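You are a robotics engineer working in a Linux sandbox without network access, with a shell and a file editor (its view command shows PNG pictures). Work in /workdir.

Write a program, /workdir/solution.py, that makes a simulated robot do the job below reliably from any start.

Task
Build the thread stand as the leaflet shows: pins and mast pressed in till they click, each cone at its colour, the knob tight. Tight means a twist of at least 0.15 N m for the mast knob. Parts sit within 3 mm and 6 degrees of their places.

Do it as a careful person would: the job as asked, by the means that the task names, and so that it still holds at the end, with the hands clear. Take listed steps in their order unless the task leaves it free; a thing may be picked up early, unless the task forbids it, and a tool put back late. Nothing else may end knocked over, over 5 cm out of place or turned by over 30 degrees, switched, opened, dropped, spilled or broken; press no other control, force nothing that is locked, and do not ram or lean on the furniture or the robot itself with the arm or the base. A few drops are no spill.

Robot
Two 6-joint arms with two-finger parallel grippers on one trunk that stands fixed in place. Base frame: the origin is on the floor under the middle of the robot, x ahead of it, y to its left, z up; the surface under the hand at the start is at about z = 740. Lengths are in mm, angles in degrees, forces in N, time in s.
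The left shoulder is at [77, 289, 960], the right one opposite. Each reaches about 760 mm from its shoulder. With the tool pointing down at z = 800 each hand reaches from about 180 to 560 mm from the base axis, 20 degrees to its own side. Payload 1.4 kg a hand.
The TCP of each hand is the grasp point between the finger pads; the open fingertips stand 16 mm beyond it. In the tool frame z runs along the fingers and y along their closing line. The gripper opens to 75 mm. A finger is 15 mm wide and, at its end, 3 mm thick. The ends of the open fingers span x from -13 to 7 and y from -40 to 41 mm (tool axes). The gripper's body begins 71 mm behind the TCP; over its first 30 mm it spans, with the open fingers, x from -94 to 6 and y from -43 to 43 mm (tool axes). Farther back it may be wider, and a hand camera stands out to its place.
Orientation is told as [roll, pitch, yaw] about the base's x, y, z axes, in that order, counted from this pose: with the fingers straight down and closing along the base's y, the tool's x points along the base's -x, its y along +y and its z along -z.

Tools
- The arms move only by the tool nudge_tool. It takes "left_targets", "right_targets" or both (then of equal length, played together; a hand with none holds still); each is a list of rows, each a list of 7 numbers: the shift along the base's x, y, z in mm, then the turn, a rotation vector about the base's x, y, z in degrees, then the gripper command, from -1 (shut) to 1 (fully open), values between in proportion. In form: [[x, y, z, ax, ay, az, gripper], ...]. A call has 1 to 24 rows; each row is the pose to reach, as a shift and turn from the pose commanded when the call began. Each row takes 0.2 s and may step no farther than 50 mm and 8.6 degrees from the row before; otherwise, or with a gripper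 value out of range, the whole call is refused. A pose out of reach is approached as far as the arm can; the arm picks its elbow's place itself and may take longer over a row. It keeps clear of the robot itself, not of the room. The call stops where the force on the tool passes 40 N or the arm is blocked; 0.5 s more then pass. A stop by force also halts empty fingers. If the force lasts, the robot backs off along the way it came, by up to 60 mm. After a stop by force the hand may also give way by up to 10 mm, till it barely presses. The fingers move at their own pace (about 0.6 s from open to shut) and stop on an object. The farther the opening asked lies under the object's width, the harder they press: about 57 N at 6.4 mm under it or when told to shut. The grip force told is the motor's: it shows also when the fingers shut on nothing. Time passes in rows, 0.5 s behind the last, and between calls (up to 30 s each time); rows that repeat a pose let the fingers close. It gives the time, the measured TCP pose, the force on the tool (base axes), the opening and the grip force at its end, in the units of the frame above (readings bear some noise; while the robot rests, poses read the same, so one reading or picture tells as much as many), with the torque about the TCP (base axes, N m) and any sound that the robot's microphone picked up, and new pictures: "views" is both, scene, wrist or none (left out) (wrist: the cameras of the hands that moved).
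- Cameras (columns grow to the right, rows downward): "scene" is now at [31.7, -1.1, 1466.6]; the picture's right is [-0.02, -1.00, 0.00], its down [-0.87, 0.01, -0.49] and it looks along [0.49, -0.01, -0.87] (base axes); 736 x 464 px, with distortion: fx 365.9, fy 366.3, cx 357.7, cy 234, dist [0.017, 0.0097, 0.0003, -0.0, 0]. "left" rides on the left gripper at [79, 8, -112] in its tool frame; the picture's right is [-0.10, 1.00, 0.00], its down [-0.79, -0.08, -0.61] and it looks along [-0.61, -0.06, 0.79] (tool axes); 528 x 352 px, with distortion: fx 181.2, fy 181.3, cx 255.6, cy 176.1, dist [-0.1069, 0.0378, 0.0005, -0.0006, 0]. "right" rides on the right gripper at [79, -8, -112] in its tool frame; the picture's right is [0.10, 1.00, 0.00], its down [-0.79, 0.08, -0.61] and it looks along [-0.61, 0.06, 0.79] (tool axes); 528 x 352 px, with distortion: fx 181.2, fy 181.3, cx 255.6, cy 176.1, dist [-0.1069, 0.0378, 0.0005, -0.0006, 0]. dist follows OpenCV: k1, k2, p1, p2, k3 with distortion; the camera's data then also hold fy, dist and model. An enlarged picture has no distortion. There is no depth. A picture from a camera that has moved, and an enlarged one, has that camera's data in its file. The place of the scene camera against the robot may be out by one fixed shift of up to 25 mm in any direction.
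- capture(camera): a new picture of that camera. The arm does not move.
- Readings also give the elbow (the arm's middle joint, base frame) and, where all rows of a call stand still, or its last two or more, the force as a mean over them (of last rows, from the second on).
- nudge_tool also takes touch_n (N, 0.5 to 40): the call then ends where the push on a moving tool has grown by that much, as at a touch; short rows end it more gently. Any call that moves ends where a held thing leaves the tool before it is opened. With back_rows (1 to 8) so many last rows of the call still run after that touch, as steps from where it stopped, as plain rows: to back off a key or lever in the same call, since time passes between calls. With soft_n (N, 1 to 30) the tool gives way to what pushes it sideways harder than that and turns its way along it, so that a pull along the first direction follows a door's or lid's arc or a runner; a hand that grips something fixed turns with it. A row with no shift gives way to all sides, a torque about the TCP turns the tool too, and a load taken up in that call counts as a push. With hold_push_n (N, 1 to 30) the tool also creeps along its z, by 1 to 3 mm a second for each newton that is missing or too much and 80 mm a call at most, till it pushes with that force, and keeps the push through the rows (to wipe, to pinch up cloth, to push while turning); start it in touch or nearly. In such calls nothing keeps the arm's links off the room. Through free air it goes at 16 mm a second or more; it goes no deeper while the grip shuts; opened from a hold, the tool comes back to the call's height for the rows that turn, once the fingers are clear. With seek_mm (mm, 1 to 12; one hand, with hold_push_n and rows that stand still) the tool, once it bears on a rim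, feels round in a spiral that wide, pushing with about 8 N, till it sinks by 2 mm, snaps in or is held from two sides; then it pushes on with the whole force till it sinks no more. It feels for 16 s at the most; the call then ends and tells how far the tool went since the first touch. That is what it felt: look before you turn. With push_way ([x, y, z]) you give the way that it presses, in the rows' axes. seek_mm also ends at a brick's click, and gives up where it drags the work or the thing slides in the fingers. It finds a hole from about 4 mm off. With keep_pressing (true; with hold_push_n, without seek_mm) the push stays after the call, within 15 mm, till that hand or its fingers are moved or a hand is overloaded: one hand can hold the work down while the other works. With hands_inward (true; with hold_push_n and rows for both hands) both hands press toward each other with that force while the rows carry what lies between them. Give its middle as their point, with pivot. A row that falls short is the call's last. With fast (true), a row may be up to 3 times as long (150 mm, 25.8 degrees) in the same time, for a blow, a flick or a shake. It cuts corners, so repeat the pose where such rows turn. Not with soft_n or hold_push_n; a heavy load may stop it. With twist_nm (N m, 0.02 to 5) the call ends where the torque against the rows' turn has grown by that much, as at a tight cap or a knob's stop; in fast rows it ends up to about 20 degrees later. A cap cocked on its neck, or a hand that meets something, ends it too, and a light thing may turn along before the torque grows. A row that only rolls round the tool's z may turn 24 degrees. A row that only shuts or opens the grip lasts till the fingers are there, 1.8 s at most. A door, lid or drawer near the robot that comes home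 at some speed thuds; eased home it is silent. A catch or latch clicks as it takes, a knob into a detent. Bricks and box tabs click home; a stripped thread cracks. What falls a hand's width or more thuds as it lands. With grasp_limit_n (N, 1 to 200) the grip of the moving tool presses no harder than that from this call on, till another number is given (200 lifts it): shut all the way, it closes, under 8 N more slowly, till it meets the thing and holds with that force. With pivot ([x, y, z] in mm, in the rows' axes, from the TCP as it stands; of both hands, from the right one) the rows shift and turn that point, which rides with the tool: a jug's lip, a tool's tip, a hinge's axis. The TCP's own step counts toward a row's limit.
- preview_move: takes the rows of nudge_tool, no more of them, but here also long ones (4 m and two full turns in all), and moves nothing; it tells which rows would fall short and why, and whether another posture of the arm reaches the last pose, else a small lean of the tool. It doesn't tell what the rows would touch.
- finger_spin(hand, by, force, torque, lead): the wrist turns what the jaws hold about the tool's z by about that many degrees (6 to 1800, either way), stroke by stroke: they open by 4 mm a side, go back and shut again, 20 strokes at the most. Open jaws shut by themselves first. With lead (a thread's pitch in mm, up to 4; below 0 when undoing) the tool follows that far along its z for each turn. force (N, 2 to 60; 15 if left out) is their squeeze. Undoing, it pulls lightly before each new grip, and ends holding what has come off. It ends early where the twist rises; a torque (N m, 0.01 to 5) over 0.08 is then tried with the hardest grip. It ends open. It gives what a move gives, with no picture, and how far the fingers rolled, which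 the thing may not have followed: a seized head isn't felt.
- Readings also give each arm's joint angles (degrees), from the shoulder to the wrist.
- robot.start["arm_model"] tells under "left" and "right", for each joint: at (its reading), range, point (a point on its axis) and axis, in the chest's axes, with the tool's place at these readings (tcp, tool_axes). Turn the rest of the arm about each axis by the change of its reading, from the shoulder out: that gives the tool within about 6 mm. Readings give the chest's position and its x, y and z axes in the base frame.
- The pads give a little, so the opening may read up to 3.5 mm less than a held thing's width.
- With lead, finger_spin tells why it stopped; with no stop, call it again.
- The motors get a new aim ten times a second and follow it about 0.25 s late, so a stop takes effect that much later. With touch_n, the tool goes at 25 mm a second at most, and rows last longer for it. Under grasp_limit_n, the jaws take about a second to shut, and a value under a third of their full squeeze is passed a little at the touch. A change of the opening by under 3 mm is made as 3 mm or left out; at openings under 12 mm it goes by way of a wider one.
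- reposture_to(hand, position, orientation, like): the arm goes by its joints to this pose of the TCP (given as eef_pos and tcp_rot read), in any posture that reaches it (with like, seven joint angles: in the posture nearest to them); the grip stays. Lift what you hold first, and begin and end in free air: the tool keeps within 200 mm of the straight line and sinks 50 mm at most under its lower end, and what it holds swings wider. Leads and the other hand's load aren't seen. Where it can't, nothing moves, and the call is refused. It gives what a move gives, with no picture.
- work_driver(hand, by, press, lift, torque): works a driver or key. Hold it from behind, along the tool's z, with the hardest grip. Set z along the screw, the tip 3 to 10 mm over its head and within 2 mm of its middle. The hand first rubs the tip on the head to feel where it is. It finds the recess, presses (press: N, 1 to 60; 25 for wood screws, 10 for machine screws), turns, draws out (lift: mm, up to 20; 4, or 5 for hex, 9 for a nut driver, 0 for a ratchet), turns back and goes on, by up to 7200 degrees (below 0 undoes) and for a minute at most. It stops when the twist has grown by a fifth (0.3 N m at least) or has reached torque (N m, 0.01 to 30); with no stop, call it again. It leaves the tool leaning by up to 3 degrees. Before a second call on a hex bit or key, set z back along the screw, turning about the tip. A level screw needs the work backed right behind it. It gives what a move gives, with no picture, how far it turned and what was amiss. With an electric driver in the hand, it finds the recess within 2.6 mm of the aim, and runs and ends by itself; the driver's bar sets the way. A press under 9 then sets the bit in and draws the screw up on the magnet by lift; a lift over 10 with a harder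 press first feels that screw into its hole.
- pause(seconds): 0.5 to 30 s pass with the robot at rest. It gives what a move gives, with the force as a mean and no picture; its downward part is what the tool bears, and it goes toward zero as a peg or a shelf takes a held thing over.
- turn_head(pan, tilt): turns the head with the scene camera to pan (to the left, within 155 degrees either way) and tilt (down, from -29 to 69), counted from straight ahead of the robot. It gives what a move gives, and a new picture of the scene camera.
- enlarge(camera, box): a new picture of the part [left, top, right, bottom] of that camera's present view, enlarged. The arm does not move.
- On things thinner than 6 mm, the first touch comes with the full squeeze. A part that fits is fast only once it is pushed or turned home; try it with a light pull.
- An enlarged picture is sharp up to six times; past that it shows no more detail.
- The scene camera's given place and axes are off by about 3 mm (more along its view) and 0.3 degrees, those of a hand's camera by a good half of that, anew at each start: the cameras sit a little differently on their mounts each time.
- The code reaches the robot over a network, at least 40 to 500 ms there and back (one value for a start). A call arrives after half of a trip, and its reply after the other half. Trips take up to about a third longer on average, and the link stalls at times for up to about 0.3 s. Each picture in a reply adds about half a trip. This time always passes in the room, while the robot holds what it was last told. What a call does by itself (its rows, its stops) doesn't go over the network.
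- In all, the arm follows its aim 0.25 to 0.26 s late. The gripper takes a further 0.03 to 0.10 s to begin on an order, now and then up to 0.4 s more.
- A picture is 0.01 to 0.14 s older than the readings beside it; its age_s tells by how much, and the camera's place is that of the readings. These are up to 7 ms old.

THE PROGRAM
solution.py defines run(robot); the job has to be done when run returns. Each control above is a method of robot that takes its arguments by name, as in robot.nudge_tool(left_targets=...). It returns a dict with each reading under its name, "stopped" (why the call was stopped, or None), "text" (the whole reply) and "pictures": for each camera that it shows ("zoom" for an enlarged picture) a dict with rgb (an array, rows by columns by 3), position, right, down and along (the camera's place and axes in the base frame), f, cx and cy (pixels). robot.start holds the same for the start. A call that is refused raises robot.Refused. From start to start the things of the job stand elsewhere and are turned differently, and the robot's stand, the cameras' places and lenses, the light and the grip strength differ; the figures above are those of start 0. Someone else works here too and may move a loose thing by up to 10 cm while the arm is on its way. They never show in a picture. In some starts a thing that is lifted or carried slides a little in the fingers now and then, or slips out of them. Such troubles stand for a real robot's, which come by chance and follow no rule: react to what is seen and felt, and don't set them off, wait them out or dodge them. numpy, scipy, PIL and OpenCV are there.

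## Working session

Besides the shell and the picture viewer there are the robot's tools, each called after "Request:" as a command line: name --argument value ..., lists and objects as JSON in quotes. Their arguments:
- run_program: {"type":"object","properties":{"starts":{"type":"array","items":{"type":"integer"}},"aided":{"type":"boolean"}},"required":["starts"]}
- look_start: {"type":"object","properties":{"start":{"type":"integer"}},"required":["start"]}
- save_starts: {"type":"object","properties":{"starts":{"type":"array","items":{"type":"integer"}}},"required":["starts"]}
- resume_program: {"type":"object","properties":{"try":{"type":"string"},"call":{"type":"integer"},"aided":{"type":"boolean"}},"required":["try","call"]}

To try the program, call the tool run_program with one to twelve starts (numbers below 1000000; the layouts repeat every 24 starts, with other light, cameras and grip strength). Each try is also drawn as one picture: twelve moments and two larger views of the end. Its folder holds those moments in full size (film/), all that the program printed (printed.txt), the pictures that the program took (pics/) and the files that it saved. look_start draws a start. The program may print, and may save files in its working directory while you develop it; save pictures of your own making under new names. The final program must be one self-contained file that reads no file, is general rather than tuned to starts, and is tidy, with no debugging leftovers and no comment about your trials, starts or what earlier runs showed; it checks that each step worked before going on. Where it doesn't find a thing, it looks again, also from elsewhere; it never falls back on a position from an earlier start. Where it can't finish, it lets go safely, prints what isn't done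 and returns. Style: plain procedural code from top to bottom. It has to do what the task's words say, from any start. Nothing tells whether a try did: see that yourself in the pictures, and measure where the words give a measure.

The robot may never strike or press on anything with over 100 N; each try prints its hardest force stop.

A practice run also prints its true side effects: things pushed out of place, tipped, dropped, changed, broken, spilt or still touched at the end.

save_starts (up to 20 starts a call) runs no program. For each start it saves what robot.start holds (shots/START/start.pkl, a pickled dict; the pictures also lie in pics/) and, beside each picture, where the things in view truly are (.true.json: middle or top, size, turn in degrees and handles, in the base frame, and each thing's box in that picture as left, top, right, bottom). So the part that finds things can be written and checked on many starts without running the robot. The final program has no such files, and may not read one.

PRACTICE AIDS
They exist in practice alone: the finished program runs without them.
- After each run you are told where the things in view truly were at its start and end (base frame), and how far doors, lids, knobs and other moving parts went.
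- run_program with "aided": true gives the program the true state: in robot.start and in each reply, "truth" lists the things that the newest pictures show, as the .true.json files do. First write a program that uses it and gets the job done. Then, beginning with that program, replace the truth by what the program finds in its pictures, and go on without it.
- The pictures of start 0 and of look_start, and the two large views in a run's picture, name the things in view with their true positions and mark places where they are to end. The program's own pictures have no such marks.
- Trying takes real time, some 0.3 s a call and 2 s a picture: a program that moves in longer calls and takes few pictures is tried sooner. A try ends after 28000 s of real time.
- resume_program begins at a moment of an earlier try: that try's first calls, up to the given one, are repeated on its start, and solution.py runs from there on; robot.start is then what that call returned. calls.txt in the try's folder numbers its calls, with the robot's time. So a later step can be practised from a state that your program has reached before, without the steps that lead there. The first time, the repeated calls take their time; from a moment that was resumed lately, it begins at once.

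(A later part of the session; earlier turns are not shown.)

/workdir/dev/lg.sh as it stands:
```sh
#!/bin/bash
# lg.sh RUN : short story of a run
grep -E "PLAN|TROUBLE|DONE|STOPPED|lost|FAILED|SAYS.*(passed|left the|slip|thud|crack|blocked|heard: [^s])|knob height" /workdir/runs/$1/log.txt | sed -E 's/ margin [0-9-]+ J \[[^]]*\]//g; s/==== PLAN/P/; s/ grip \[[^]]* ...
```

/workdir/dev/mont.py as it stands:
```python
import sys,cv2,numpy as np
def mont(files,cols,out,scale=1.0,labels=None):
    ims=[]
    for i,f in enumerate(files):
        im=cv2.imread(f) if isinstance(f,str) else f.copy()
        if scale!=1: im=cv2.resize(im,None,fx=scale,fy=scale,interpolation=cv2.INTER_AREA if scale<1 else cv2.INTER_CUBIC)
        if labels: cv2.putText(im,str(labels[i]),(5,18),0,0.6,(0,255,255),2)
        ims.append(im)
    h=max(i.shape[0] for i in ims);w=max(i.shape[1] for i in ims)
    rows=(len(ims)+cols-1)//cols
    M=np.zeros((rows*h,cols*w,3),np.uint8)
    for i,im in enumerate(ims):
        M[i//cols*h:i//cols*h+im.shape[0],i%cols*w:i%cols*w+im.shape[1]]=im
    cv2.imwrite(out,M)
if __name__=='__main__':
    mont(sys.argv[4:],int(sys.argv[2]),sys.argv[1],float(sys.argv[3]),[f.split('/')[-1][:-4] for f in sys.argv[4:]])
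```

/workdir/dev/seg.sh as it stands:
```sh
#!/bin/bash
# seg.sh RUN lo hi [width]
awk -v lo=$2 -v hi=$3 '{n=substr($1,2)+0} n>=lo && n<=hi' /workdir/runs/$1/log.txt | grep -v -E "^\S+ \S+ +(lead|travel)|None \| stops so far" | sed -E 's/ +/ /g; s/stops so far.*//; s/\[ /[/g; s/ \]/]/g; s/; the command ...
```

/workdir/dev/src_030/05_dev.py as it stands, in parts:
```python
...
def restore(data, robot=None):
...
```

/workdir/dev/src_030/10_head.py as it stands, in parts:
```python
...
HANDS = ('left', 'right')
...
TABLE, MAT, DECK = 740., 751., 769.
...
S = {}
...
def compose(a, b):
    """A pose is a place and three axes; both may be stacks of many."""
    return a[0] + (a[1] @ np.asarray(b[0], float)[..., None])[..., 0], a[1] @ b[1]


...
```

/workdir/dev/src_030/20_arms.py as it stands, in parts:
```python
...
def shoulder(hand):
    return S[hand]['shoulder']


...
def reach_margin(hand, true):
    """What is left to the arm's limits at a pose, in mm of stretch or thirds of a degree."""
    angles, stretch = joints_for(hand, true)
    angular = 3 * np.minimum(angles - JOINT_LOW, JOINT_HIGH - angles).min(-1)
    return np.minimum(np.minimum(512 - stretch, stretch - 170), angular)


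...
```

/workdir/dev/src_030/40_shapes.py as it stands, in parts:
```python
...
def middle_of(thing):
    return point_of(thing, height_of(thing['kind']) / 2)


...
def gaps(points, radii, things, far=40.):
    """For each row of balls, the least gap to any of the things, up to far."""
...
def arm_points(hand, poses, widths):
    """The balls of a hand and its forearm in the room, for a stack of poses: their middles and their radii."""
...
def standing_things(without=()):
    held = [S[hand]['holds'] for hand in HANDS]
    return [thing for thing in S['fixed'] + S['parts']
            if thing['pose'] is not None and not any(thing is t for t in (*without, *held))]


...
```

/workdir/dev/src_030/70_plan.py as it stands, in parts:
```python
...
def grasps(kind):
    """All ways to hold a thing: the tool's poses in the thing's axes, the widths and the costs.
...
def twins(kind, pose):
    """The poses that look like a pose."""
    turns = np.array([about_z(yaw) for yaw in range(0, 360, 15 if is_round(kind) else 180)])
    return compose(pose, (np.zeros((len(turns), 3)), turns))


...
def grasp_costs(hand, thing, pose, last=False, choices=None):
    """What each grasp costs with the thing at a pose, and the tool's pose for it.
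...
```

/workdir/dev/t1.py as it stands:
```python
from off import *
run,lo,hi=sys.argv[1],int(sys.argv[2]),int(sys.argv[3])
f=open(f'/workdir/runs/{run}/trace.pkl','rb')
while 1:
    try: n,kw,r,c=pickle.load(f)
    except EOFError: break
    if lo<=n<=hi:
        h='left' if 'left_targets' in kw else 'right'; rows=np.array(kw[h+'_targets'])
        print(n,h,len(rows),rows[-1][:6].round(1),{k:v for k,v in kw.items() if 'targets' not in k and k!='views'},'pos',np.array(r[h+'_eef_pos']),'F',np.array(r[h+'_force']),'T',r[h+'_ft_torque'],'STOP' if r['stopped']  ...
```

View /workdir/runs/030_start98/film.png

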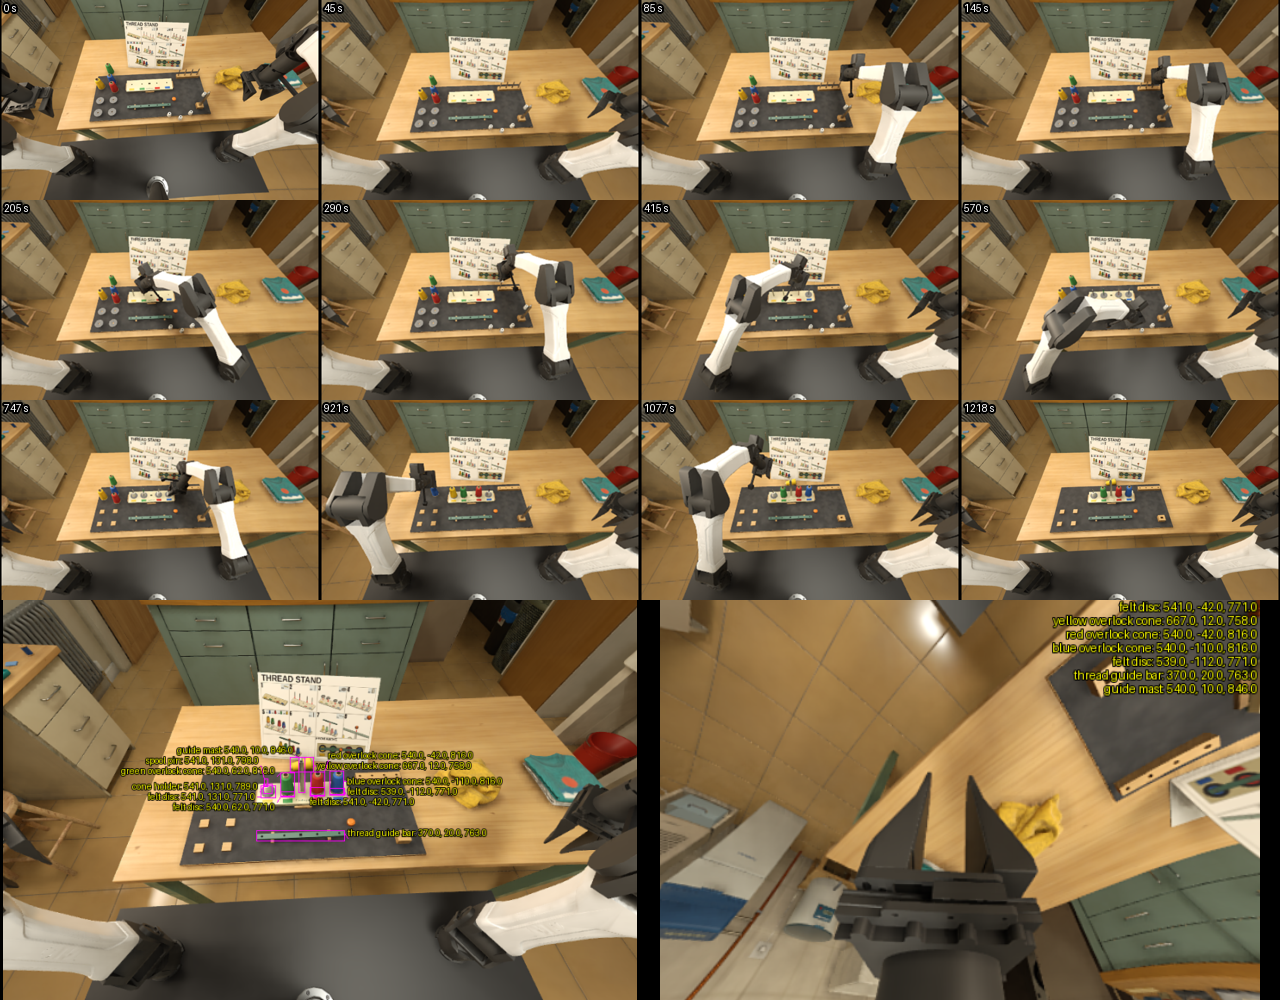

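```bash
cd /workdir/runs/030_start98; ls film pics | tail -40 | tr '\n' ' '; sed -n '565,582p' calls.txt | cut -c1-200; cat printed.txt | tail -5; ls; cd /workdir/runs; grep -H -E "thud" 0[12]*/log.txt 030*/log.txt | grep -v -E "^029|^027|^028" | cut -c1-150 | head -50
```

```text
700_zoom.json 700_zoom.png 701_zoom.json 701_zoom.png 704_zoom.json 704_zoom.png 705_zoom.json 705_zoom.png 708_zoom.json 708_zoom.png 709_zoom.json 709_zoom.png 710_zoom.json 710_zoom.png 713_zoom.json 713_zoom.png 714_zoom.json 714_zoom.png 717_zoom.json 717_zoom.png 718_zoom.json 718_zoom.png 721_zoom.json 721_zoom.png 723_zoom.json 723_zoom.png 726_zoom.json 726_zoom.png 727_zoom.json 727_zoom.png 729_zoom.json 729_zoom.png 730_zoom.json 730_zoom.png 732_zoom.json 732_zoom.png 733_zoom.json 733_zoom.png 735_zoom.json 735_zoom.png 565 971.3 s enlarge
566 971.9 s enlarge
567 972.5 s enlarge
568 976.7 s nudge_tool
569 977.0 s enlarge
570 977.6 s enlarge
571 979.3 s nudge_tool
572 980.8 s nudge_tool
573 982.3 s nudge_tool
574 985.9 s nudge_tool
575 987.4 s nudge_tool
576 989.1 s nudge_tool
577 990.6 s nudge_tool
578 996.3 s nudge_tool
579 996.7 s enlarge
580 997.2 s enlarge
581 997.8 s enlarge
582 999.9 s nudge_tool
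Stopped: a cone is out of reach. Not done: guide bar, knob, last check.
0009_survey.jpg
0009_survey.pkl
0037_inspect.jpg
0037_inspect.pkl
0038_inspect.jpg
0038_inspect.pkl
0039_inspect.jpg
0039_inspect.pkl
0040_inspect.jpg
0040_inspect.pkl
0040_survey.jpg
0040_survey.pkl
0042_nolocate.jpg
0043_take.jpg
0043_take.pkl
0054_held.jpg
0054_held.pkl
0054_heldH.jpg
0063_gauge.jpg
0073_inspect.jpg
0073_inspect.pkl
0073_survey.jpg
0073_survey.pkl
0076_take.jpg
0076_take.pkl
0087_held.jpg
0087_held.pkl
0087_heldH.jpg
0094_gauge.jpg
0099_held.jpg
0099_held.pkl
0099_heldH.jpg
0107_gauge.jpg
0112_held.jpg
0112_held.pkl
0112_heldH.jpg
0123_gauge.jpg
0131_inspect.jpg
0131_inspect.pkl
0131_survey.jpg
0131_survey.pkl
0134_take.jpg
0134_take.pkl
0145_held.jpg
0145_held.pkl
0145_heldH.jpg
0154_gauge.jpg
0159_held.jpg
0159_held.pkl
0159_heldH.jpg
0166_gauge.jpg
0175_inspect.jpg
0175_inspect.pkl
0175_survey.jpg
0175_survey.pkl
0178_take.jpg
0178_take.pkl
0190_held.jpg
0190_held.pkl
0190_heldH.jpg
0199_gauge.jpg
0207_inspect.jpg
0207_inspect.pkl
0207_survey.jpg
0207_survey.pkl
0209_inspect.jpg
0209_inspect.pkl
0210_inspect.jpg
0210_inspect.pkl
0211_inspect.jpg
0211_inspect.pkl
0212_inspect.jpg
0212_inspect.pkl
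0212_survey.jpg
0212_survey.pkl
0215_nolocate.jpg
0216_take.jpg
0216_take.pkl
0225_held.jpg
0225_held.pkl
0225_heldH.jpg
0232_held.jpg
0232_held.pkl
0238_inspect.jpg
0238_inspect.pkl
0238_survey.jpg
0238_survey.pkl
0241_take.jpg
0241_take.pkl
0251_held.jpg
0251_held.pkl
0251_heldH.jpg
0258_held.jpg
0258_held.pkl
0265_inspect.jpg
0265_inspect.pkl
0265_survey.jpg
0265_survey.pkl
0268_take.jpg
0268_take.pkl
0277_held.jpg
0277_held.pkl
0277_heldH.jpg
0285_held.jpg
0285_held.pkl
0292_inspect.jpg
0292_inspect.pkl
0292_survey.jpg
0292_survey.pkl
0295_take.jpg
0295_take.pkl
0304_held.jpg
0304_held.pkl
0304_heldH.jpg
0314_held.jpg
0314_held.pkl
0321_inspect.jpg
0321_inspect.pkl
0321_survey.jpg
0321_survey.pkl
0323_inspect.jpg
0323_inspect.pkl
0324_inspect.jpg
0324_inspect.pkl
0325_inspect.jpg
0325_inspect.pkl
0326_inspect.jpg
0326_inspect.pkl
0326_survey.jpg
0326_survey.pkl
0330_take.jpg
0330_take.pkl
0343_held.jpg
0343_held.pkl
0343_heldH.jpg
0350_held.jpg
0350_held.pkl
0356_inspect.jpg
0356_inspect.pkl
0356_survey.jpg
0356_survey.pkl
0359_take.jpg
0359_take.pkl
0370_held.jpg
0370_held.pkl
0370_heldH.jpg
0380_held.jpg
0380_held.pkl
0387_inspect.jpg
0387_inspect.pkl
0387_survey.jpg
0387_survey.pkl
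0390_take.jpg
0390_take.pkl
0400_held.jpg
0400_held.pkl
0400_heldH.jpg
0407_held.jpg
0407_held.pkl
0414_inspect.jpg
0414_inspect.pkl
0414_survey.jpg
0414_survey.pkl
0417_take.jpg
0417_take.pkl
0428_held.jpg
0428_held.pkl
0428_heldH.jpg
0437_held.jpg
0437_held.pkl
0443_inspect.jpg
0443_inspect.pkl
0443_survey.jpg
0443_survey.pkl
0445_inspect.jpg
0445_inspect.pkl
0446_inspect.jpg
0446_inspect.pkl
0447_inspect.jpg
0447_inspect.pkl
0448_inspect.jpg
0448_inspect.pkl
0448_survey.jpg
0448_survey.pkl
0451_take.jpg
0451_take.pkl
0461_held.jpg
0461_held.pkl
0461_heldH.jpg
0477_inspect.jpg
0477_inspect.pkl
0477_survey.jpg
0477_survey.pkl
0480_take.jpg
0480_take.pkl
0490_held.jpg
0490_held.pkl
0490_heldH.jpg
0504_inspect.jpg
0504_inspect.pkl
0504_survey.jpg
0504_survey.pkl
0506_nolocate.jpg
0507_take.jpg
0507_take.pkl
0518_held.jpg
0518_held.pkl
0518_heldH.jpg
0529_inspect.jpg
0529_inspect.pkl
0529_survey.jpg
0529_survey.pkl
0532_take.jpg
0532_take.pkl
0542_held.jpg
0542_held.pkl
0542_heldH.jpg
0560_inspect.jpg
0560_inspect.pkl
0560_survey.jpg
0560_survey.pkl
0562_inspect.jpg
0562_inspect.pkl
0563_inspect.jpg
0563_inspect.pkl
0564_inspect.jpg
0564_inspect.pkl
0565_inspect.jpg
0565_inspect.pkl
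0565_survey.jpg
0565_survey.pkl
0567_inspect.jpg
0567_inspect.pkl
0567_survey.jpg
0567_survey.pkl
0570_take.jpg
0570_take.pkl
0581_held.jpg
0581_held.pkl
0581_heldH.jpg
0592_gauge.jpg
0604_inspect.jpg
0604_inspect.pkl
0604_survey.jpg
0604_survey.pkl
0606_inspect.jpg
0606_inspect.pkl
0607_inspect.jpg
0607_inspect.pkl
0608_inspect.jpg
0608_inspect.pkl
0609_inspect.jpg
0609_inspect.pkl
0609_survey.jpg
0609_survey.pkl
0614_hunt.jpg
0614_hunt.pkl
0623_hunt.jpg
0623_hunt.pkl
0625_survey.jpg
0625_survey.pkl
0638_hunt.jpg
0638_hunt.pkl
0654_hunt.jpg
0654_hunt.pkl
0678_survey.jpg
0678_survey.pkl
calls.txt
film
film.png
log.txt
pics
printed.txt
solution.py
trace.pkl
018_start13/log.txt:[299 499s]   SAYS nudge_tool None | heard: thud
020_start8/log.txt:[439 644s]   SAYS nudge_tool stopped in row 7 (right hand): the held thing left the tool; the commanded pose is now the measured on
020_start8/log.txt:[832 1227s]   SAYS nudge_tool stopped in row 7 (left hand): the held thing left the tool; the commanded pose is now the measured on
023_start45/log.txt:[501 766s]   SAYS nudge_tool stopped in row 9 (left hand): the held thing left the tool; the commanded pose is now the measured on
024_start47/log.txt:[762 1255s]   SAYS nudge_tool stopped in row 20 (right hand): the held thing left the tool; the commanded pose is now the measured
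026_start49/log.txt:[538 922s]   SAYS nudge_tool stopped in row 11 (right hand): the held thing left the tool; the commanded pose is now the measured 
026_start57/log.txt:[613 955s]   SAYS nudge_tool stopped in row 11 (right hand): the held thing left the tool; the commanded pose is now the measured 
030_start105/log.txt:[582 832s]   SAYS nudge_tool stopped in row 17 (right hand): the held thing left the tool; the commanded pose is now the measured
030_start119/log.txt:[386 541s]   SAYS nudge_tool stopped in row 24 (right hand): the held thing left the tool; the commanded pose is now the measured
030_start98/log.txt:[576 987s]   SAYS nudge_tool None | heard: thud
030_start99/log.txt:[601 848s]   SAYS nudge_tool stopped in row 9 (right hand): the held thing left the tool; the commanded pose is now the measured o
```

```bash
cd /workdir/dev; R=../runs/030_start98; python3 mont.py /tmp/a.png 3 0.8 $R/0562_inspect.jpg $R/0567_survey.jpg $R/0570_take.jpg $R/0581_heldH.jpg $R/0604_survey.jpg $R/0623_hunt.jpg; ls $R/pics | sed -n '/^6[0-4]/p' | grep png | tr '\n' ' '; python3 t1.py 030_start98 561 580 | cut -c1-200
```

```text
604_zoom.png 611_zoom.png 612_zoom.png 613_zoom.png 614_zoom.png 615_zoom.png 617_zoom.png 618_zoom.png 619_zoom.png 620_zoom.png 622_zoom.png 623_zoom.png 632_zoom.png 633_zoom.png 634_zoom.png 636_zoom.png 644_zoom.png 645_zoom.png 568 right 14 [130.4 211.5 -49.9 -15.  -35.4  48.5] {} pos [ 342.6 -300.9  954.6] F [-0.6 -0.5  0.7] T [0.01, 0.02, -0.02] 
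571 right 3 [ 2.6  0.2 -2.4 -0.2  1.2  0.3] {'touch_n': 10} pos [ 345.7 -299.7  951.4] F [-1.1 -0.6 -1.1] T [0.03, -0.02, -0.01] 
572 right 3 [ 3.   0.2  2.6 -0.1 -2.6  0.8] {'touch_n': 10} pos [ 347.9 -299.9  954.5] F [ 0.6 -1.   0.8] T [0.0, 0.01, -0.05] 
573 right 3 [-2.7 -1.2 -4.1 -0.2  1.1 -0.5] {'touch_n': 10} pos [ 346.9 -301.1  952.5] F [0.2 0.2 0.9] T [0.05, -0.02, -0.03] 
574 right 14 [  2.3   0.3 -59.6  -0.1  -0.5  -0.2] {'touch_n': 9.0} pos [ 347.1 -299.9  891.9] F [-0.6  0.   1.3] T [-0.01, 0.02, 0.05] 
575 right 2 [0. 0. 0. 0. 0. 0.] {'grasp_limit_n': 200} pos [ 346.8 -300.8  891.3] F [-1.  -0.2  3.6] T [0.05, 0.19, -0.02] 
576 right 4 [-2.9 -2.3 27.5 -0.2  0.3 -0.5] {} pos [ 346.  -301.6  917.8] F [ 1.3  1.  -2.7] T [-0.04, -0.05, -0.01] 
577 right 3 [-0.9 -0.8 22.2  0.1 -0.3 -0.2] {} pos [ 345.9 -302.8  939.5] F [ 0.8  0.2 -1.9] T [0.01, 0.0, 0.01] 
578 right 24 [189.9 319.5 -10.2   2.5  -0.1   0.6] {} pos [531.2  16.3 933. ] F [0.  0.3 0.3] T [-0.03, 0.01, -0.02] 
```

View /tmp/a.png

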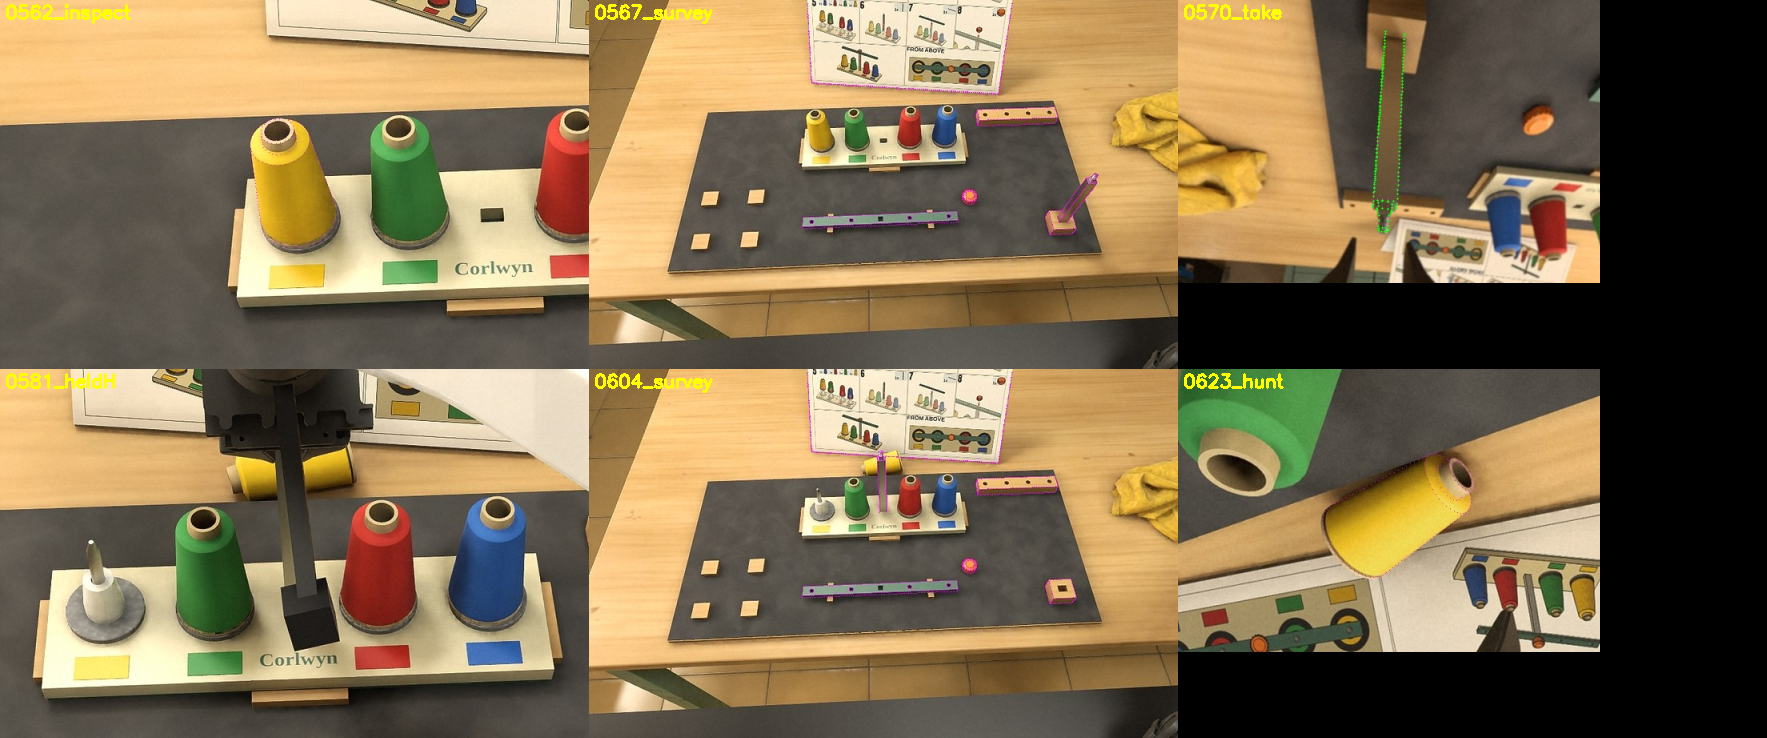

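```bash
cd /workdir/dev; cat > g3.py <<'E'
from off import *
v,_=restore('/workdir/runs/030_start98/0678_survey.pkl')
t=[p for p in S['parts'] if p.get('colour')=='yellow'][0]
print(t['pose'][0],t['pose'][1][:,2],middle_of(t), [ (h,shoulder(h),S[h]['errors'][:9]) for h in HANDS])
print([ (f['kind'],f['pose'][0]) for f in S['fixed'] if f['kind']=='leaflet'])
poses,widths,ex=grasps('cone')
for hand in HANDS:
    places,axes=twins('cone',t['pose']); tools=compose((places[:,None],axes[:,None]),poses)
    margin=reach_margin(hand,tools); a=margin>0
    b=a&(tools[1][...,2,2]<-.2); c=b&(np.abs(tools[1][...,2,1])<.55)
    print(hand,a.sum(),b.sum(),c.sum(), margin[(tools[1][...,2,2]<-.2)&(np.abs(tools[1][...,2,1])<.55)].max())
    if c.any():
        ch=tools[0][c],tools[1][c]; pts,rad=arm_points(hand,ch,np.broadcast_to(widths+14,c.shape)[c])
        for o in standing_things([t]):
            g=gaps(pts,rad,[o],25.)
            if (g<0).any(): print('  ',o['kind'],(g<0).mean().round(2),g.max().round())
        print('  table',((pts[...,2]-rad).min(1)-TABLE).max())
    print(np.isfinite(grasp_costs(hand,t,t['pose'])[0]).sum())
E
python3 g3.py; ./lg.sh 030_start119 200 | tail -22; ./lg.sh 030_start108 200 | sed -n '22,34p'
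```

```text
[669.7 -41.1 763.7] [-0.2  1.  -0.1] [662.3   0.6 759.9] [('left', array([ 59.8, 300. , 960. ]), array([ 0.5,  0.3, -0.1,  0.5, -0.1,  1.9,  1.3, -5.8,  0.6])), ('right', array([  59.8, -300. ,  960. ]), array([-0.7,  0.5,  0. ,  1.8, -1. , -1.4,  1.7, -9. ,  1.7]))]
[('leaflet', array([700.1, -53.6, 740.7]))]
left 2635 1106 318 61.96411587359029
   mat 1.0 -3.0
   cleats 0.24 23.0
   base 0.07 24.0
   cone 0.05 25.0
   mast 0.06 25.0
   pin 0.09 25.0
  table 7.36922257295771
0
right 2150 1233 0 -2.7990420645691074
0
[611 884s] DONE yellow [ 0.3 1.4 -0. ]
[611 884s] DONE green [ 0.5 1.6 -0. ]
[611 884s] DONE red [-0.4 -0.6 -0. ]
[611 884s] DONE blue [-0.8 -0.7 -0. ]
[613 884s] P mast right 7.29 from [-190. -310. -18.] up to [ 0. 0. -12.] last tilt 30 > tilt 30
[651 936s] DONE mast [-0.1 0.1 0.1]
[656 936s] DONE yellow [ 0.4 1.4 -0. ]
[656 936s] DONE green [ 0.4 1.6 -0. ]
[656 936s] DONE red [-0.3 -0.6 -0. ]
[656 936s] DONE blue [-0.8 -0.7 -0. ]
[658 936s] P bar right 11.62 from [-170. 11. -10.] up to [ 0. 0. 148.] last tilt 30 > tilt 30
[703 990s] DONE bar [ 0.6 -0.3 -0. ]
[705 990s] P knob left 16.2 from [-262. -120. -29.] up to [ 0. 0. 162.] last tilt 45 > tilt 45
[708 1001s] locate FAILED
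[713 1007s] TROUBLE the hand met something on its way down to the knob
[719 1020s] P knob right 13.44 from [-265. -119. -24.] up to [ 0. 0. 162.] last tilt 30 > tilt 30
[730 1037s] TROUBLE the hand met something on its way down to the knob
[736 1047s] P knob right 16.27 from [-263. -120. -28.] up to [ 0. 0. 162.] last tilt 31 > tilt 30
[853 1152s] TROUBLE the knob does not go into its place
[867 1170s] P knob right 17.63 from [-265. -122. -28.] up to [ 0. 0. 162.] last tilt 23 > tilt 23
[909 1224s] DONE knob [ 1.3 -0.1 0. ]
[1138 1645s] knob height 1.08 0.78
[365 612s] P holder right 8.28 from [-228. -109. -18.] up to [ -0. -52. 5.] last tilt 7 > tilt 8
[393 660s] DONE holder [-0.3 0.3 -0. ]
[393 660s] P holder right 20.68 from [ 91. -383. -15.] LYING to [-119. 155. -4.] VIA tilt 29 > tilt 29
[395 671s] locate FAILED
[396 671s] TROUBLE the holder is not where it was
[407 690s] P holder right 7.9 from [ 98. -389. -29.] up to [ -0. -122. 5.] last tilt 23 > tilt 23
[409 696s] locate FAILED
[432 732s] DONE holder [ 1.1 -0.9 0. ]
[437 732s] P red right 7.49 from [ 10. 203. -18.] up to [ -0. -52. 5.] last tilt 38 > tilt 38
[467 793s] DONE red [ 0.9 -0.3 -0. ]
[467 793s] P green left 7.14 from [ 61. 359. -18.] up to [ 0. 52. 5.] last tilt 30 > tilt 30
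[495 846s] DONE green [ 0.6 1.4 -0. ]
[495 846s] P yellow left 6.99 from [-22. 359. -18.] up to [ 0. 122. 5.] last tilt 30 > tilt 30
```

```bash
cd /workdir/dev; ./seg.sh 030_start119 704 870 150 | grep -v -E "locate (WIDE )?\[|say head|odd" | head -120; R=../runs/030_start119; python3 mont.py /tmp/a.png 4 0.8 $R/0705_inspect.jpg $R/0709_take.jpg $R/072?_take.jpg $R/073[7-9]_take.jpg $R/074?_take.jpg $(ls $R/07[4-9]*_held.jpg | head -6) $(ls $R/07[4-9]*_heldH.jpg | head -2) 2>&1 | tail -1
```

```text
[705 990s] say inspect knob 0.89 0.71 [0.2 -0.2 -0. 0. 0. -0.] False
[705 990s] ==== PLAN knob 16.2 from [-262. -120. -29.] up to [0. 0. 162.] last grip [5.6 5.6 21.5] tilt 45 margin 15 J [57. 72. 45. 51. 47. -72.] > ti
[708 1001s] locate FAILED
[709 1001s] take knob [-3.4 -0.6 4.8 -0.7 1. 0.] 0.53 ev 0.88 w 38.8
[712 1005s] settle 3 [-0.4 1.1 0.] -1.6 [0.4 0.9 0.5]
[713 1007s] say TROUBLE the hand met something on its way down to the knob
[719 1020s] say inspect knob 0.89 0.69 [1.4 1.9 -0. 0. -0. 0.] False
[719 1020s] ==== PLAN knob 13.44 from [-265. -119. -24.] up to [0. 0. 162.] last grip [1.3 -4.9 23.2] tilt 30 margin 45 J [14. 14. 145. 20. 63. -93.] 
[723 1028s] take knob [0.9 -0.7 -3.9 0.8 -0.2 -0.] 0.62 ev 0.99 w 39.7
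[728 1034s] settle 5 [-0.4 -0. 0.] -0.28 [-0.9 0.7 0.5]
[729 1034s] stopped in row 6: TOUCH| 
[730 1036s] stopped in row 3: TOUCH| 
[730 1037s] say TROUBLE the hand met something on its way down to the knob
[736 1047s] say inspect knob 0.9 0.7 [0.6 -0.2 -0. 0. -0. -0.] False
[736 1047s] ==== PLAN knob 16.27 from [-263. -120. -28.] up to [0. 0. 162.] last grip [3.3 0. 22.3] tilt 31 margin 103 J [16. 47. 105. 54. 84. 13.] > 
[739 1052s] take knob [0.2 -0.2 0.4 0.1 -2.4 -0.] 0.49 ev 0.99 w 39.4
[740 1053s] settle 1 [-1.3 0.6 0.] 0.33 [-0.1 0.1 -0.1]
[742 1056s] settle 1 [0.8 -0.8 0.] 0.22 [0. -0.5 -0.3]
[743 1058s] shut miss [-1.7 -0.2 -0.5 -0.1 0.6 0.1] F [-1.6, -0.6, 2.0] w 24.2 g 18.9
[750 1067s] held knob [-0.6 0. -1.6 -0. -4.4 -0.] 0.63 ev 1.0 w 24.2
[750 1067s] say offer 0 0
[755 1073s] settle 3 [0.3 0. 0.] 1.32 [-0.4 -0.4 0.5]
[756 1074s] say dipped [-1.3 -1.1 -0.6] [-1.3, -0.1, 3.5]
[758 1074s] held knob [0.5 -0.1 -0.4 0.1 0.7 0.1] 0.68 ev 1.0 w 24.2
[758 1074s] say dip [-0.8 -1.7 -2.3] read [-1.3 -1.1 -0.6] tilt 1.5 [-1.3, -0.1, 3.5]
[763 1077s] held knob [0.7 -0.1 -0.3 0.1 1.2 0.1] 0.71 ev 1.0 w 24.2
[763 1077s] say offer 0 0
[769 1084s] settle 4 [-0.5 0.2 0.] -1.0 [0.3 -0.6 -0.]
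[770 1086s] say dipped [1.8 -1.2 0.1] [-0.6, -4.2, 9.4]
[772 1086s] held knob [0.1 -0. -0.4 0. -0.2 0.] 0.65 ev 1.0 w 24.2
[772 1086s] say dip [1.6 0.5 -2.4] read [1.8 -1.2 0.1] tilt 2.18 [-0.6, -4.2, 9.4]
[777 1089s] held knob [0.9 0. 0.4 -0.1 2.9 -0.1] 0.63 ev 1.0 w 24.2
[777 1089s] say offer 1.5 0
[785 1098s] settle 6 [-0.2 -0.1 0.] 0.22 [-0. 0.6 0.1]
[786 1100s] say dipped [-0.2 -1.3 -1.] [-4.9, -2.8, 2.0]
[788 1100s] held knob [-1. -0. -1.1 0. -4.6 0.] 0.65 ev 1.0 w 24.2
[788 1100s] say dip [-0.2 1.2 -2.6] read [-0.2 -1.3 -1.] tilt 4.22 [-4.9, -2.8, 2.0]
[793 1103s] held knob [-0.2 -0.1 -0.2 0.2 -1. 0.1] 0.66 ev 1.0 w 24.2
[793 1103s] say offer -1.5 0
[798 1109s] settle 3 [0.6 0.2 0.] 0.71 [-0.1 -0.7 -0.1]
[799 1110s] say dipped [1.3 -2.4 -0.3] [-0.2, -1.5, 5.3]
[801 1110s] held knob [-0.2 -0.1 -0.4 0.2 -1.4 0.1] 0.71 ev 1.0 w 24.2
[801 1110s] say dip [0.8 -0.9 -2.6] read [1.3 -2.4 -0.3] tilt 1.6 [-0.2, -1.5, 5.3]
[806 1113s] held knob [-0.4 -0. -0.4 0.1 -1.7 0.1] 0.71 ev 1.0 w 24.2
[806 1113s] say offer 0 1.3
[810 1118s] settle 2 [-0.4 -0.6 0.] -0.36 [-0.1 -0.5 -0.]
[811 1120s] say dipped [1.5 -2.7 -0.7] [-3.6, -2.1, 4.1]
[813 1120s] held knob [-0.1 -0. -0.2 0.1 -0.7 0.] 0.66 ev 1.0 w 24.2
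[813 1120s] say dip [0.9 -1.3 -2.9] read [1.5 -2.7 -0.7] tilt 1.77 [-3.6, -2.1, 4.1]
[818 1122s] held knob [0. -0.1 -0. 0.1 -0.1 0.1] 0.7 ev 1.0 w 24.2
[818 1122s] say offer 0 -1.3
[821 1126s] settle 1 [-0.1 -0.5 0.] -0.58 [-0. -0.5 0.1]
[822 1128s] say dipped [1.1 -1.9 1.8] [1.3, -1.0, 5.4]
[824 1128s] held knob [-0.1 -0. -0.3 0.1 -0.7 0.] 0.69 ev 1.0 w 24.2
[824 1128s] say dip [0.8 -0.1 0.2] read [1.1 -1.9 1.8] tilt 1.18 [1.3, -1.0, 5.4]
[829 1131s] held knob [-0.2 -0. -0.1 0. -0.6 -0.] 0.7 ev 1.0 w 24.2
[829 1131s] say offer 2.8 0
[835 1138s] settle 4 [-0.8 -0. 0.] 0.33 [-0.1 -0.2 -0.1]
[836 1139s] say dipped [-0.2 -1.6 -1.2] [-0.5, -1.4, 5.3]
[838 1139s] held knob [0. 0. -0. 0. -0.1 0.] 0.73 ev 1.0 w 24.2
[838 1139s] say dip [-0.3 -0.9 -2.7] read [-0.2 -1.6 -1.2] tilt 1.38 [-0.5, -1.4, 5.3]
[843 1142s] held knob [-0. 0. 0.2 0. 0. 0.] 0.7 ev 1.0 w 24.2
[843 1142s] say offer -2.8 0
[849 1149s] settle 4 [0.1 -0.4 0.] 1.0 [-0.3 0.5 -0.1]
[850 1151s] say dipped [-0.1 -1.2 -1.2] [-1.6, -0.3, 1.7]
[852 1151s] held knob [0. -0. -0.3 -0. -0.2 -0.] 0.7 ev 1.0 w 24.2
[852 1151s] say dip [-0.4 -0.8 -2.4] read [-0.1 -1.2 -1.2] tilt 0.79 [-1.6, -0.3, 1.7]
[853 1152s] say TROUBLE the knob does not go into its place
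[853 1152s] say putting back [-262.8 -120.3 -27.7]
[858 1159s] held knob [-0.2 -0.1 0.2 0.1 -0.2 0.1] 0.75 ev 0.83 w 24.2
[858 1159s] say offer 0 0
[861 1163s] settle 1 [0.2 -0.4 0.] 0.33 [-0.1 -0.5 0.1]
[862 1164s] lowered miss [-0.7 -0.1 2. -0.2 1.3 0.1] F [-0.2, -1.6, 4.8] w 24.2 g 18.9
[867 1170s] say inspect knob 0.99 0.63 [-1.8 -1.3 -0. -0. 0.1 -0.] False
[867 1170s] ==== PLAN knob 17.63 from [-265. -122. -28.] up to [0. 0. 162.] last grip [-2.7 10. 20.9] tilt 23 margin 27 J [34. 15. 144. 23. 114. 109.]
[870 1176s] take knob [0.5 -0.3 0.5 -1. -0. -0.] 0.57 ev 0.97 w 40.0
```

View /tmp/a.png

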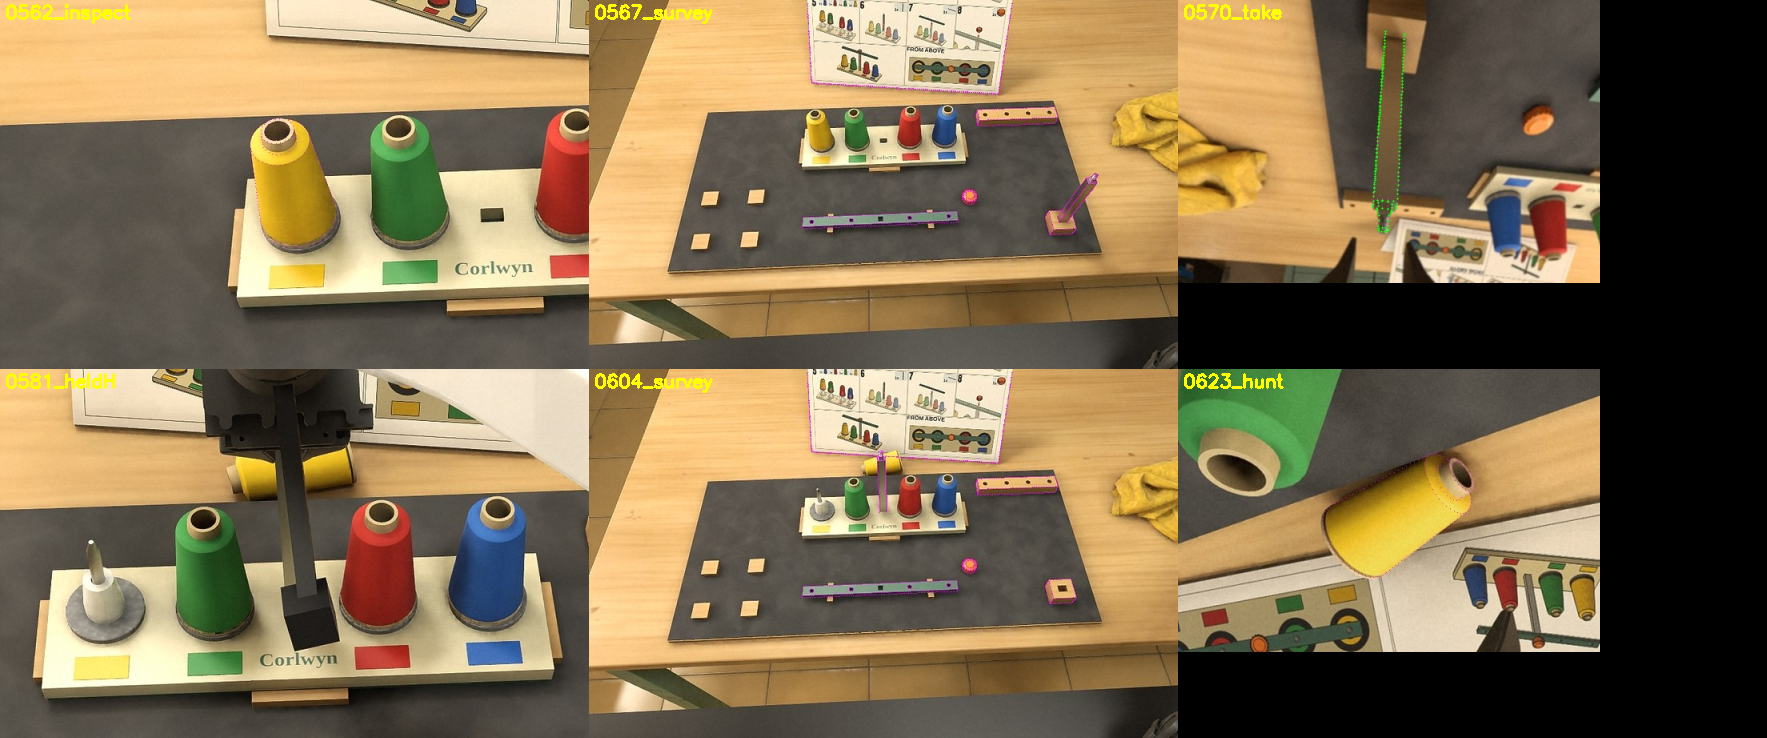

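```bash
cd /workdir/dev; ./seg.sh 030_start119 868 912 150 | grep -v -E "locate (WIDE )?\[|odd"; cd ../runs; for d in 030_start* 026_start*; do echo "$d: $(grep -E 'held knob|say dip \[' $d/log.txt | awk '/held knob/{k=1; s=$0; next} k&&/say dip \[/{print s; print $0; k=0}' | sed -E 's/.*held knob \[[^]]*\] ([0-9.]+).*/s\1/; s/.*say dip (\[[^]]*\]).*/\1/; s/ +/ /g' | tr '\n' ' ' | cut -c1-250)"; done
```

```text
[870 1176s] take knob [0.5 -0.3 0.5 -1. -0. -0.] 0.57 ev 0.97 w 40.0
[871 1177s] settle 1 [1. 0.4 0.] -0.35 [-0.1 -0.1 -0.1]
[884 1193s] settle 11 [2.5 -0.4 0.] 0.52 [-0.1 -1.2 -0.]
[885 1195s] shut miss [4.7 3.2 -0.6 0.7 -0.3 0.1] F [-2.8, -0.9, 2.2] w 23.6 g 20.0
[892 1203s] say head [-0.1 0. -0.] 1.0 21
[892 1203s] held knob [0.5 -0.1 0.3 0.6 1.1 -0.3] 0.65 ev 0.94 w 23.6
[892 1203s] say offer 0 0
[900 1213s] settle 6 [0.8 0.4 0.] 1.0 [-0.5 -0.3 -0.1]
[901 1214s] say dipped [-0.2 0. 2.5] [-0.5, 0.7, -2.3]
[903 1214s] held knob [-0.2 -0. 0.2 0.4 -0.5 -0.2] 0.68 ev 0.93 w 23.6
[903 1214s] say dip [-0.6 -0.5 2.2] read [-0.2 0. 2.5] tilt 0.45 [-0.5, 0.7, -2.3]
[909 1224s] say inspect knob 1.05 0.56 [1.3 -0.1 0. 0. -0. 0.] False
[909 1224s] say DONE knob [1.3 -0.1 0.]
[910 1224s] say bar turn -0.13 0.99 [0.7 -0.1 0.]
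030_start102: s0.72 [-0.6 -1.2 2. ] 
030_start105: s0.73 [-0.6 -1.2 2.3] 
030_start107: s0.72 [-0.6 -0.7 1.5] 
030_start108: s0.8 [-0.6 -1.1 2.1] 
030_start112: s0.65 [-0.9 -0.7 2.1] 
030_start114: s0.69 [-0.8 -0.8 2.1] 
030_start119: s0.68 [-0.8 -1.7 -2.3] s0.65 [ 1.6 0.5 -2.4] s0.65 [-0.2 1.2 -2.6] s0.71 [ 0.8 -0.9 -2.6] s0.66 [ 0.9 -1.3 -2.9] s0.69 [ 0.8 -0.1 0.2] s0.73 [-0.3 -0.9 -2.7] s0.7 [-0.4 -0.8 -2.4] s0.68 [-0.6 -0.5 2.2] 
030_start96: s0.64 [0.5 0.6 0. ] s0.7 [-0.5 1.2 2.1] 
030_start98: 
030_start99: s0.74 [-0.1 -0.7 -1.2] s0.73 [-1.6 0.1 -1.3] s0.71 [ 0.3 -0.9 2.1] 
026_start36: s0.77 [-0.9 -0.9 1.9] 
026_start49: s0.74 [-0.9 -0.5 -0.5] s0.72 [-1.9 -1.4 0. ] s0.72 [ 1.6 -0.1 -0.4] s0.75 [-0.1 1.6 -0.4] s0.77 [-1.8 0.2 0.2] s0.77 [-1.5 -0.9 -0.2] s0.73 [ 1.2 -0.5 3. ] 
026_start50: s0.79 [-0.4 -0.5 1.6] 
026_start53: s0.74 [-0.8 -1.2 1.8] 
026_start54: s0.73 [-0.7 0. 1.1] s0.69 [-0.2 -1.4 -2.3] s0.63 [ 0.5 -0.2 1.7] 
026_start57: 
026_start59: s0.68 [ 1.3 0.3 -1.6] s0.75 [ 0.5 0.1 -1.6] s0.73 [-2. -1.3 -1.8] s0.67 [ 1.2 0.4 -1.7] s0.73 [ 0.6 -0.2 -1.9] s0.69 [-0.1 -2.6 2. ] s0.63 [-0.5 0.4 -1.3] s0.71 [-0.6 -0.1 -2. ] s0.71 [-0.8 -0.8 2.2] 
026_start66: s0.7 [-0.8 -1. 1.9] 
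026_start70: s0.65 [-0.7 0.5 2.4] 
```

```bash
cd /workdir/dev; R=../runs/030_start119; ls $R | grep -E "^0(7[0-9]|8[0-9]|9[0])" | grep jpg | tr '\n' ' '; python3 mont.py /tmp/a.png 4 0.8 $R/0709_take.jpg $R/0723_take.jpg $R/0750_held.jpg $R/0750_heldH.jpg $R/0758_held.jpg $R/0772_held.jpg $R/0824_held.jpg $R/0838_held.jpg $R/0892_held.jpg $R/0892_heldH.jpg $R/0903_held.jpg  $R/0909_inspect.jpg; grep -E "locate|say head" $R/log.txt | awk '{n=substr($1,2)+0} n>=745 && n<=830' | cut -c1-120 | head -30
```

```text
0703_inspect.jpg 0703_survey.jpg 0705_inspect.jpg 0705_survey.jpg 0708_nolocate.jpg 0709_take.jpg 0719_inspect.jpg 0719_survey.jpg 0723_take.jpg 0736_inspect.jpg 0736_survey.jpg 0739_take.jpg 0750_held.jpg 0750_heldH.jpg 0758_held.jpg 0763_held.jpg 0763_heldH.jpg 0772_held.jpg 0777_held.jpg 0777_heldH.jpg 0788_held.jpg 0793_held.jpg 0793_heldH.jpg 0801_held.jpg 0806_held.jpg 0806_heldH.jpg 0813_held.jpg 0818_held.jpg 0818_heldH.jpg 0824_held.jpg 0829_held.jpg 0829_heldH.jpg 0838_held.jpg 0843_held.jpg 0843_heldH.jpg 0852_held.jpg 0858_held.jpg 0858_heldH.jpg 0867_inspect.jpg 0867_survey.jpg 0870_take.jpg 0892_held.jpg 0892_heldH.jpg 0903_held.jpg 0909_inspect.jpg 0909_survey.jpg [748 1067s] locate right  [-0.8  0.1 -0.4 -0.1 -0.1 -0.2] 0.98 147
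[750 1067s] say head [-0.  0. -0.] 1.0 23
[752 1069s] locate right  [-1.1  0.3 -0.2  0.1  0.1  0. ] 0.99 147
[757 1074s] locate right WIDE [-1.6  0.3  0.9  0.1 -0.3 -0.1] 0.98 142
[761 1077s] locate right  [-0.5  0.3 -0.2  0.1 -0.  -0. ] 0.98 142
[763 1077s] say head [-0.  0. -0.] 1.0 23
[765 1080s] locate right  [-0.  -0.4 -0.1 -0.1 -0.1 -0.1] 0.98 147
[771 1086s] locate right WIDE [-0.9 -2.1  2.1  0.2 -0.3 -0.3] 0.98 138
[775 1089s] locate right  [-0.5 -0.1 -0.5 -0.1 -0.  -0. ] 0.98 142
[777 1089s] say head [ 0. -0.  0.] 1.0 27
[779 1091s] locate right  [-0.1 -0.3  0.1  0.  -0.  -0.1] 0.98 148
[787 1100s] locate right WIDE [-0.7 -1.7  1.   0.2 -0.2 -0.2] 0.98 151
[791 1103s] locate right  [-0.4  0.1  0.   0.1  0.  -0.1] 0.98 151
[793 1103s] say head [-0.  0. -0.] 1.0 23
[795 1105s] locate right  [-0.8  0.4 -0.6  0.   0.1  0.1] 0.98 140
[800 1110s] locate right WIDE [-0.5 -1.5  1.8  0.2 -0.3 -0.2] 0.98 138
[804 1113s] locate right  [-0.2 -0.3 -0.3 -0.1 -0.1 -0.1] 0.98 155
[806 1113s] say head [-0.  0. -0.] 1.0 23
[808 1116s] locate right  [-0.4  0.3 -0.3  0.   0.   0.1] 0.98 142
[812 1120s] locate right WIDE [-0.3 -1.5  1.8  0.1 -0.3 -0.3] 0.98 138
[816 1122s] locate right  [-0.3 -0.  -0.2  0.  -0.  -0.1] 0.98 155
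[818 1122s] say head [ 0. -0.  0.] 1.0 23
[820 1125s] locate right  [-0.2 -0.1 -0.1  0.  -0.  -0.1] 0.98 153
[823 1128s] locate right WIDE [-0.7 -1.6  1.3  0.1 -0.3 -0.2] 0.98 138
[827 1131s] locate right  [ 0.  -0.3  0.  -0.1 -0.1 -0.1] 0.98 156
[829 1131s] say head [ 0. -0.  0.] 1.0 23
```

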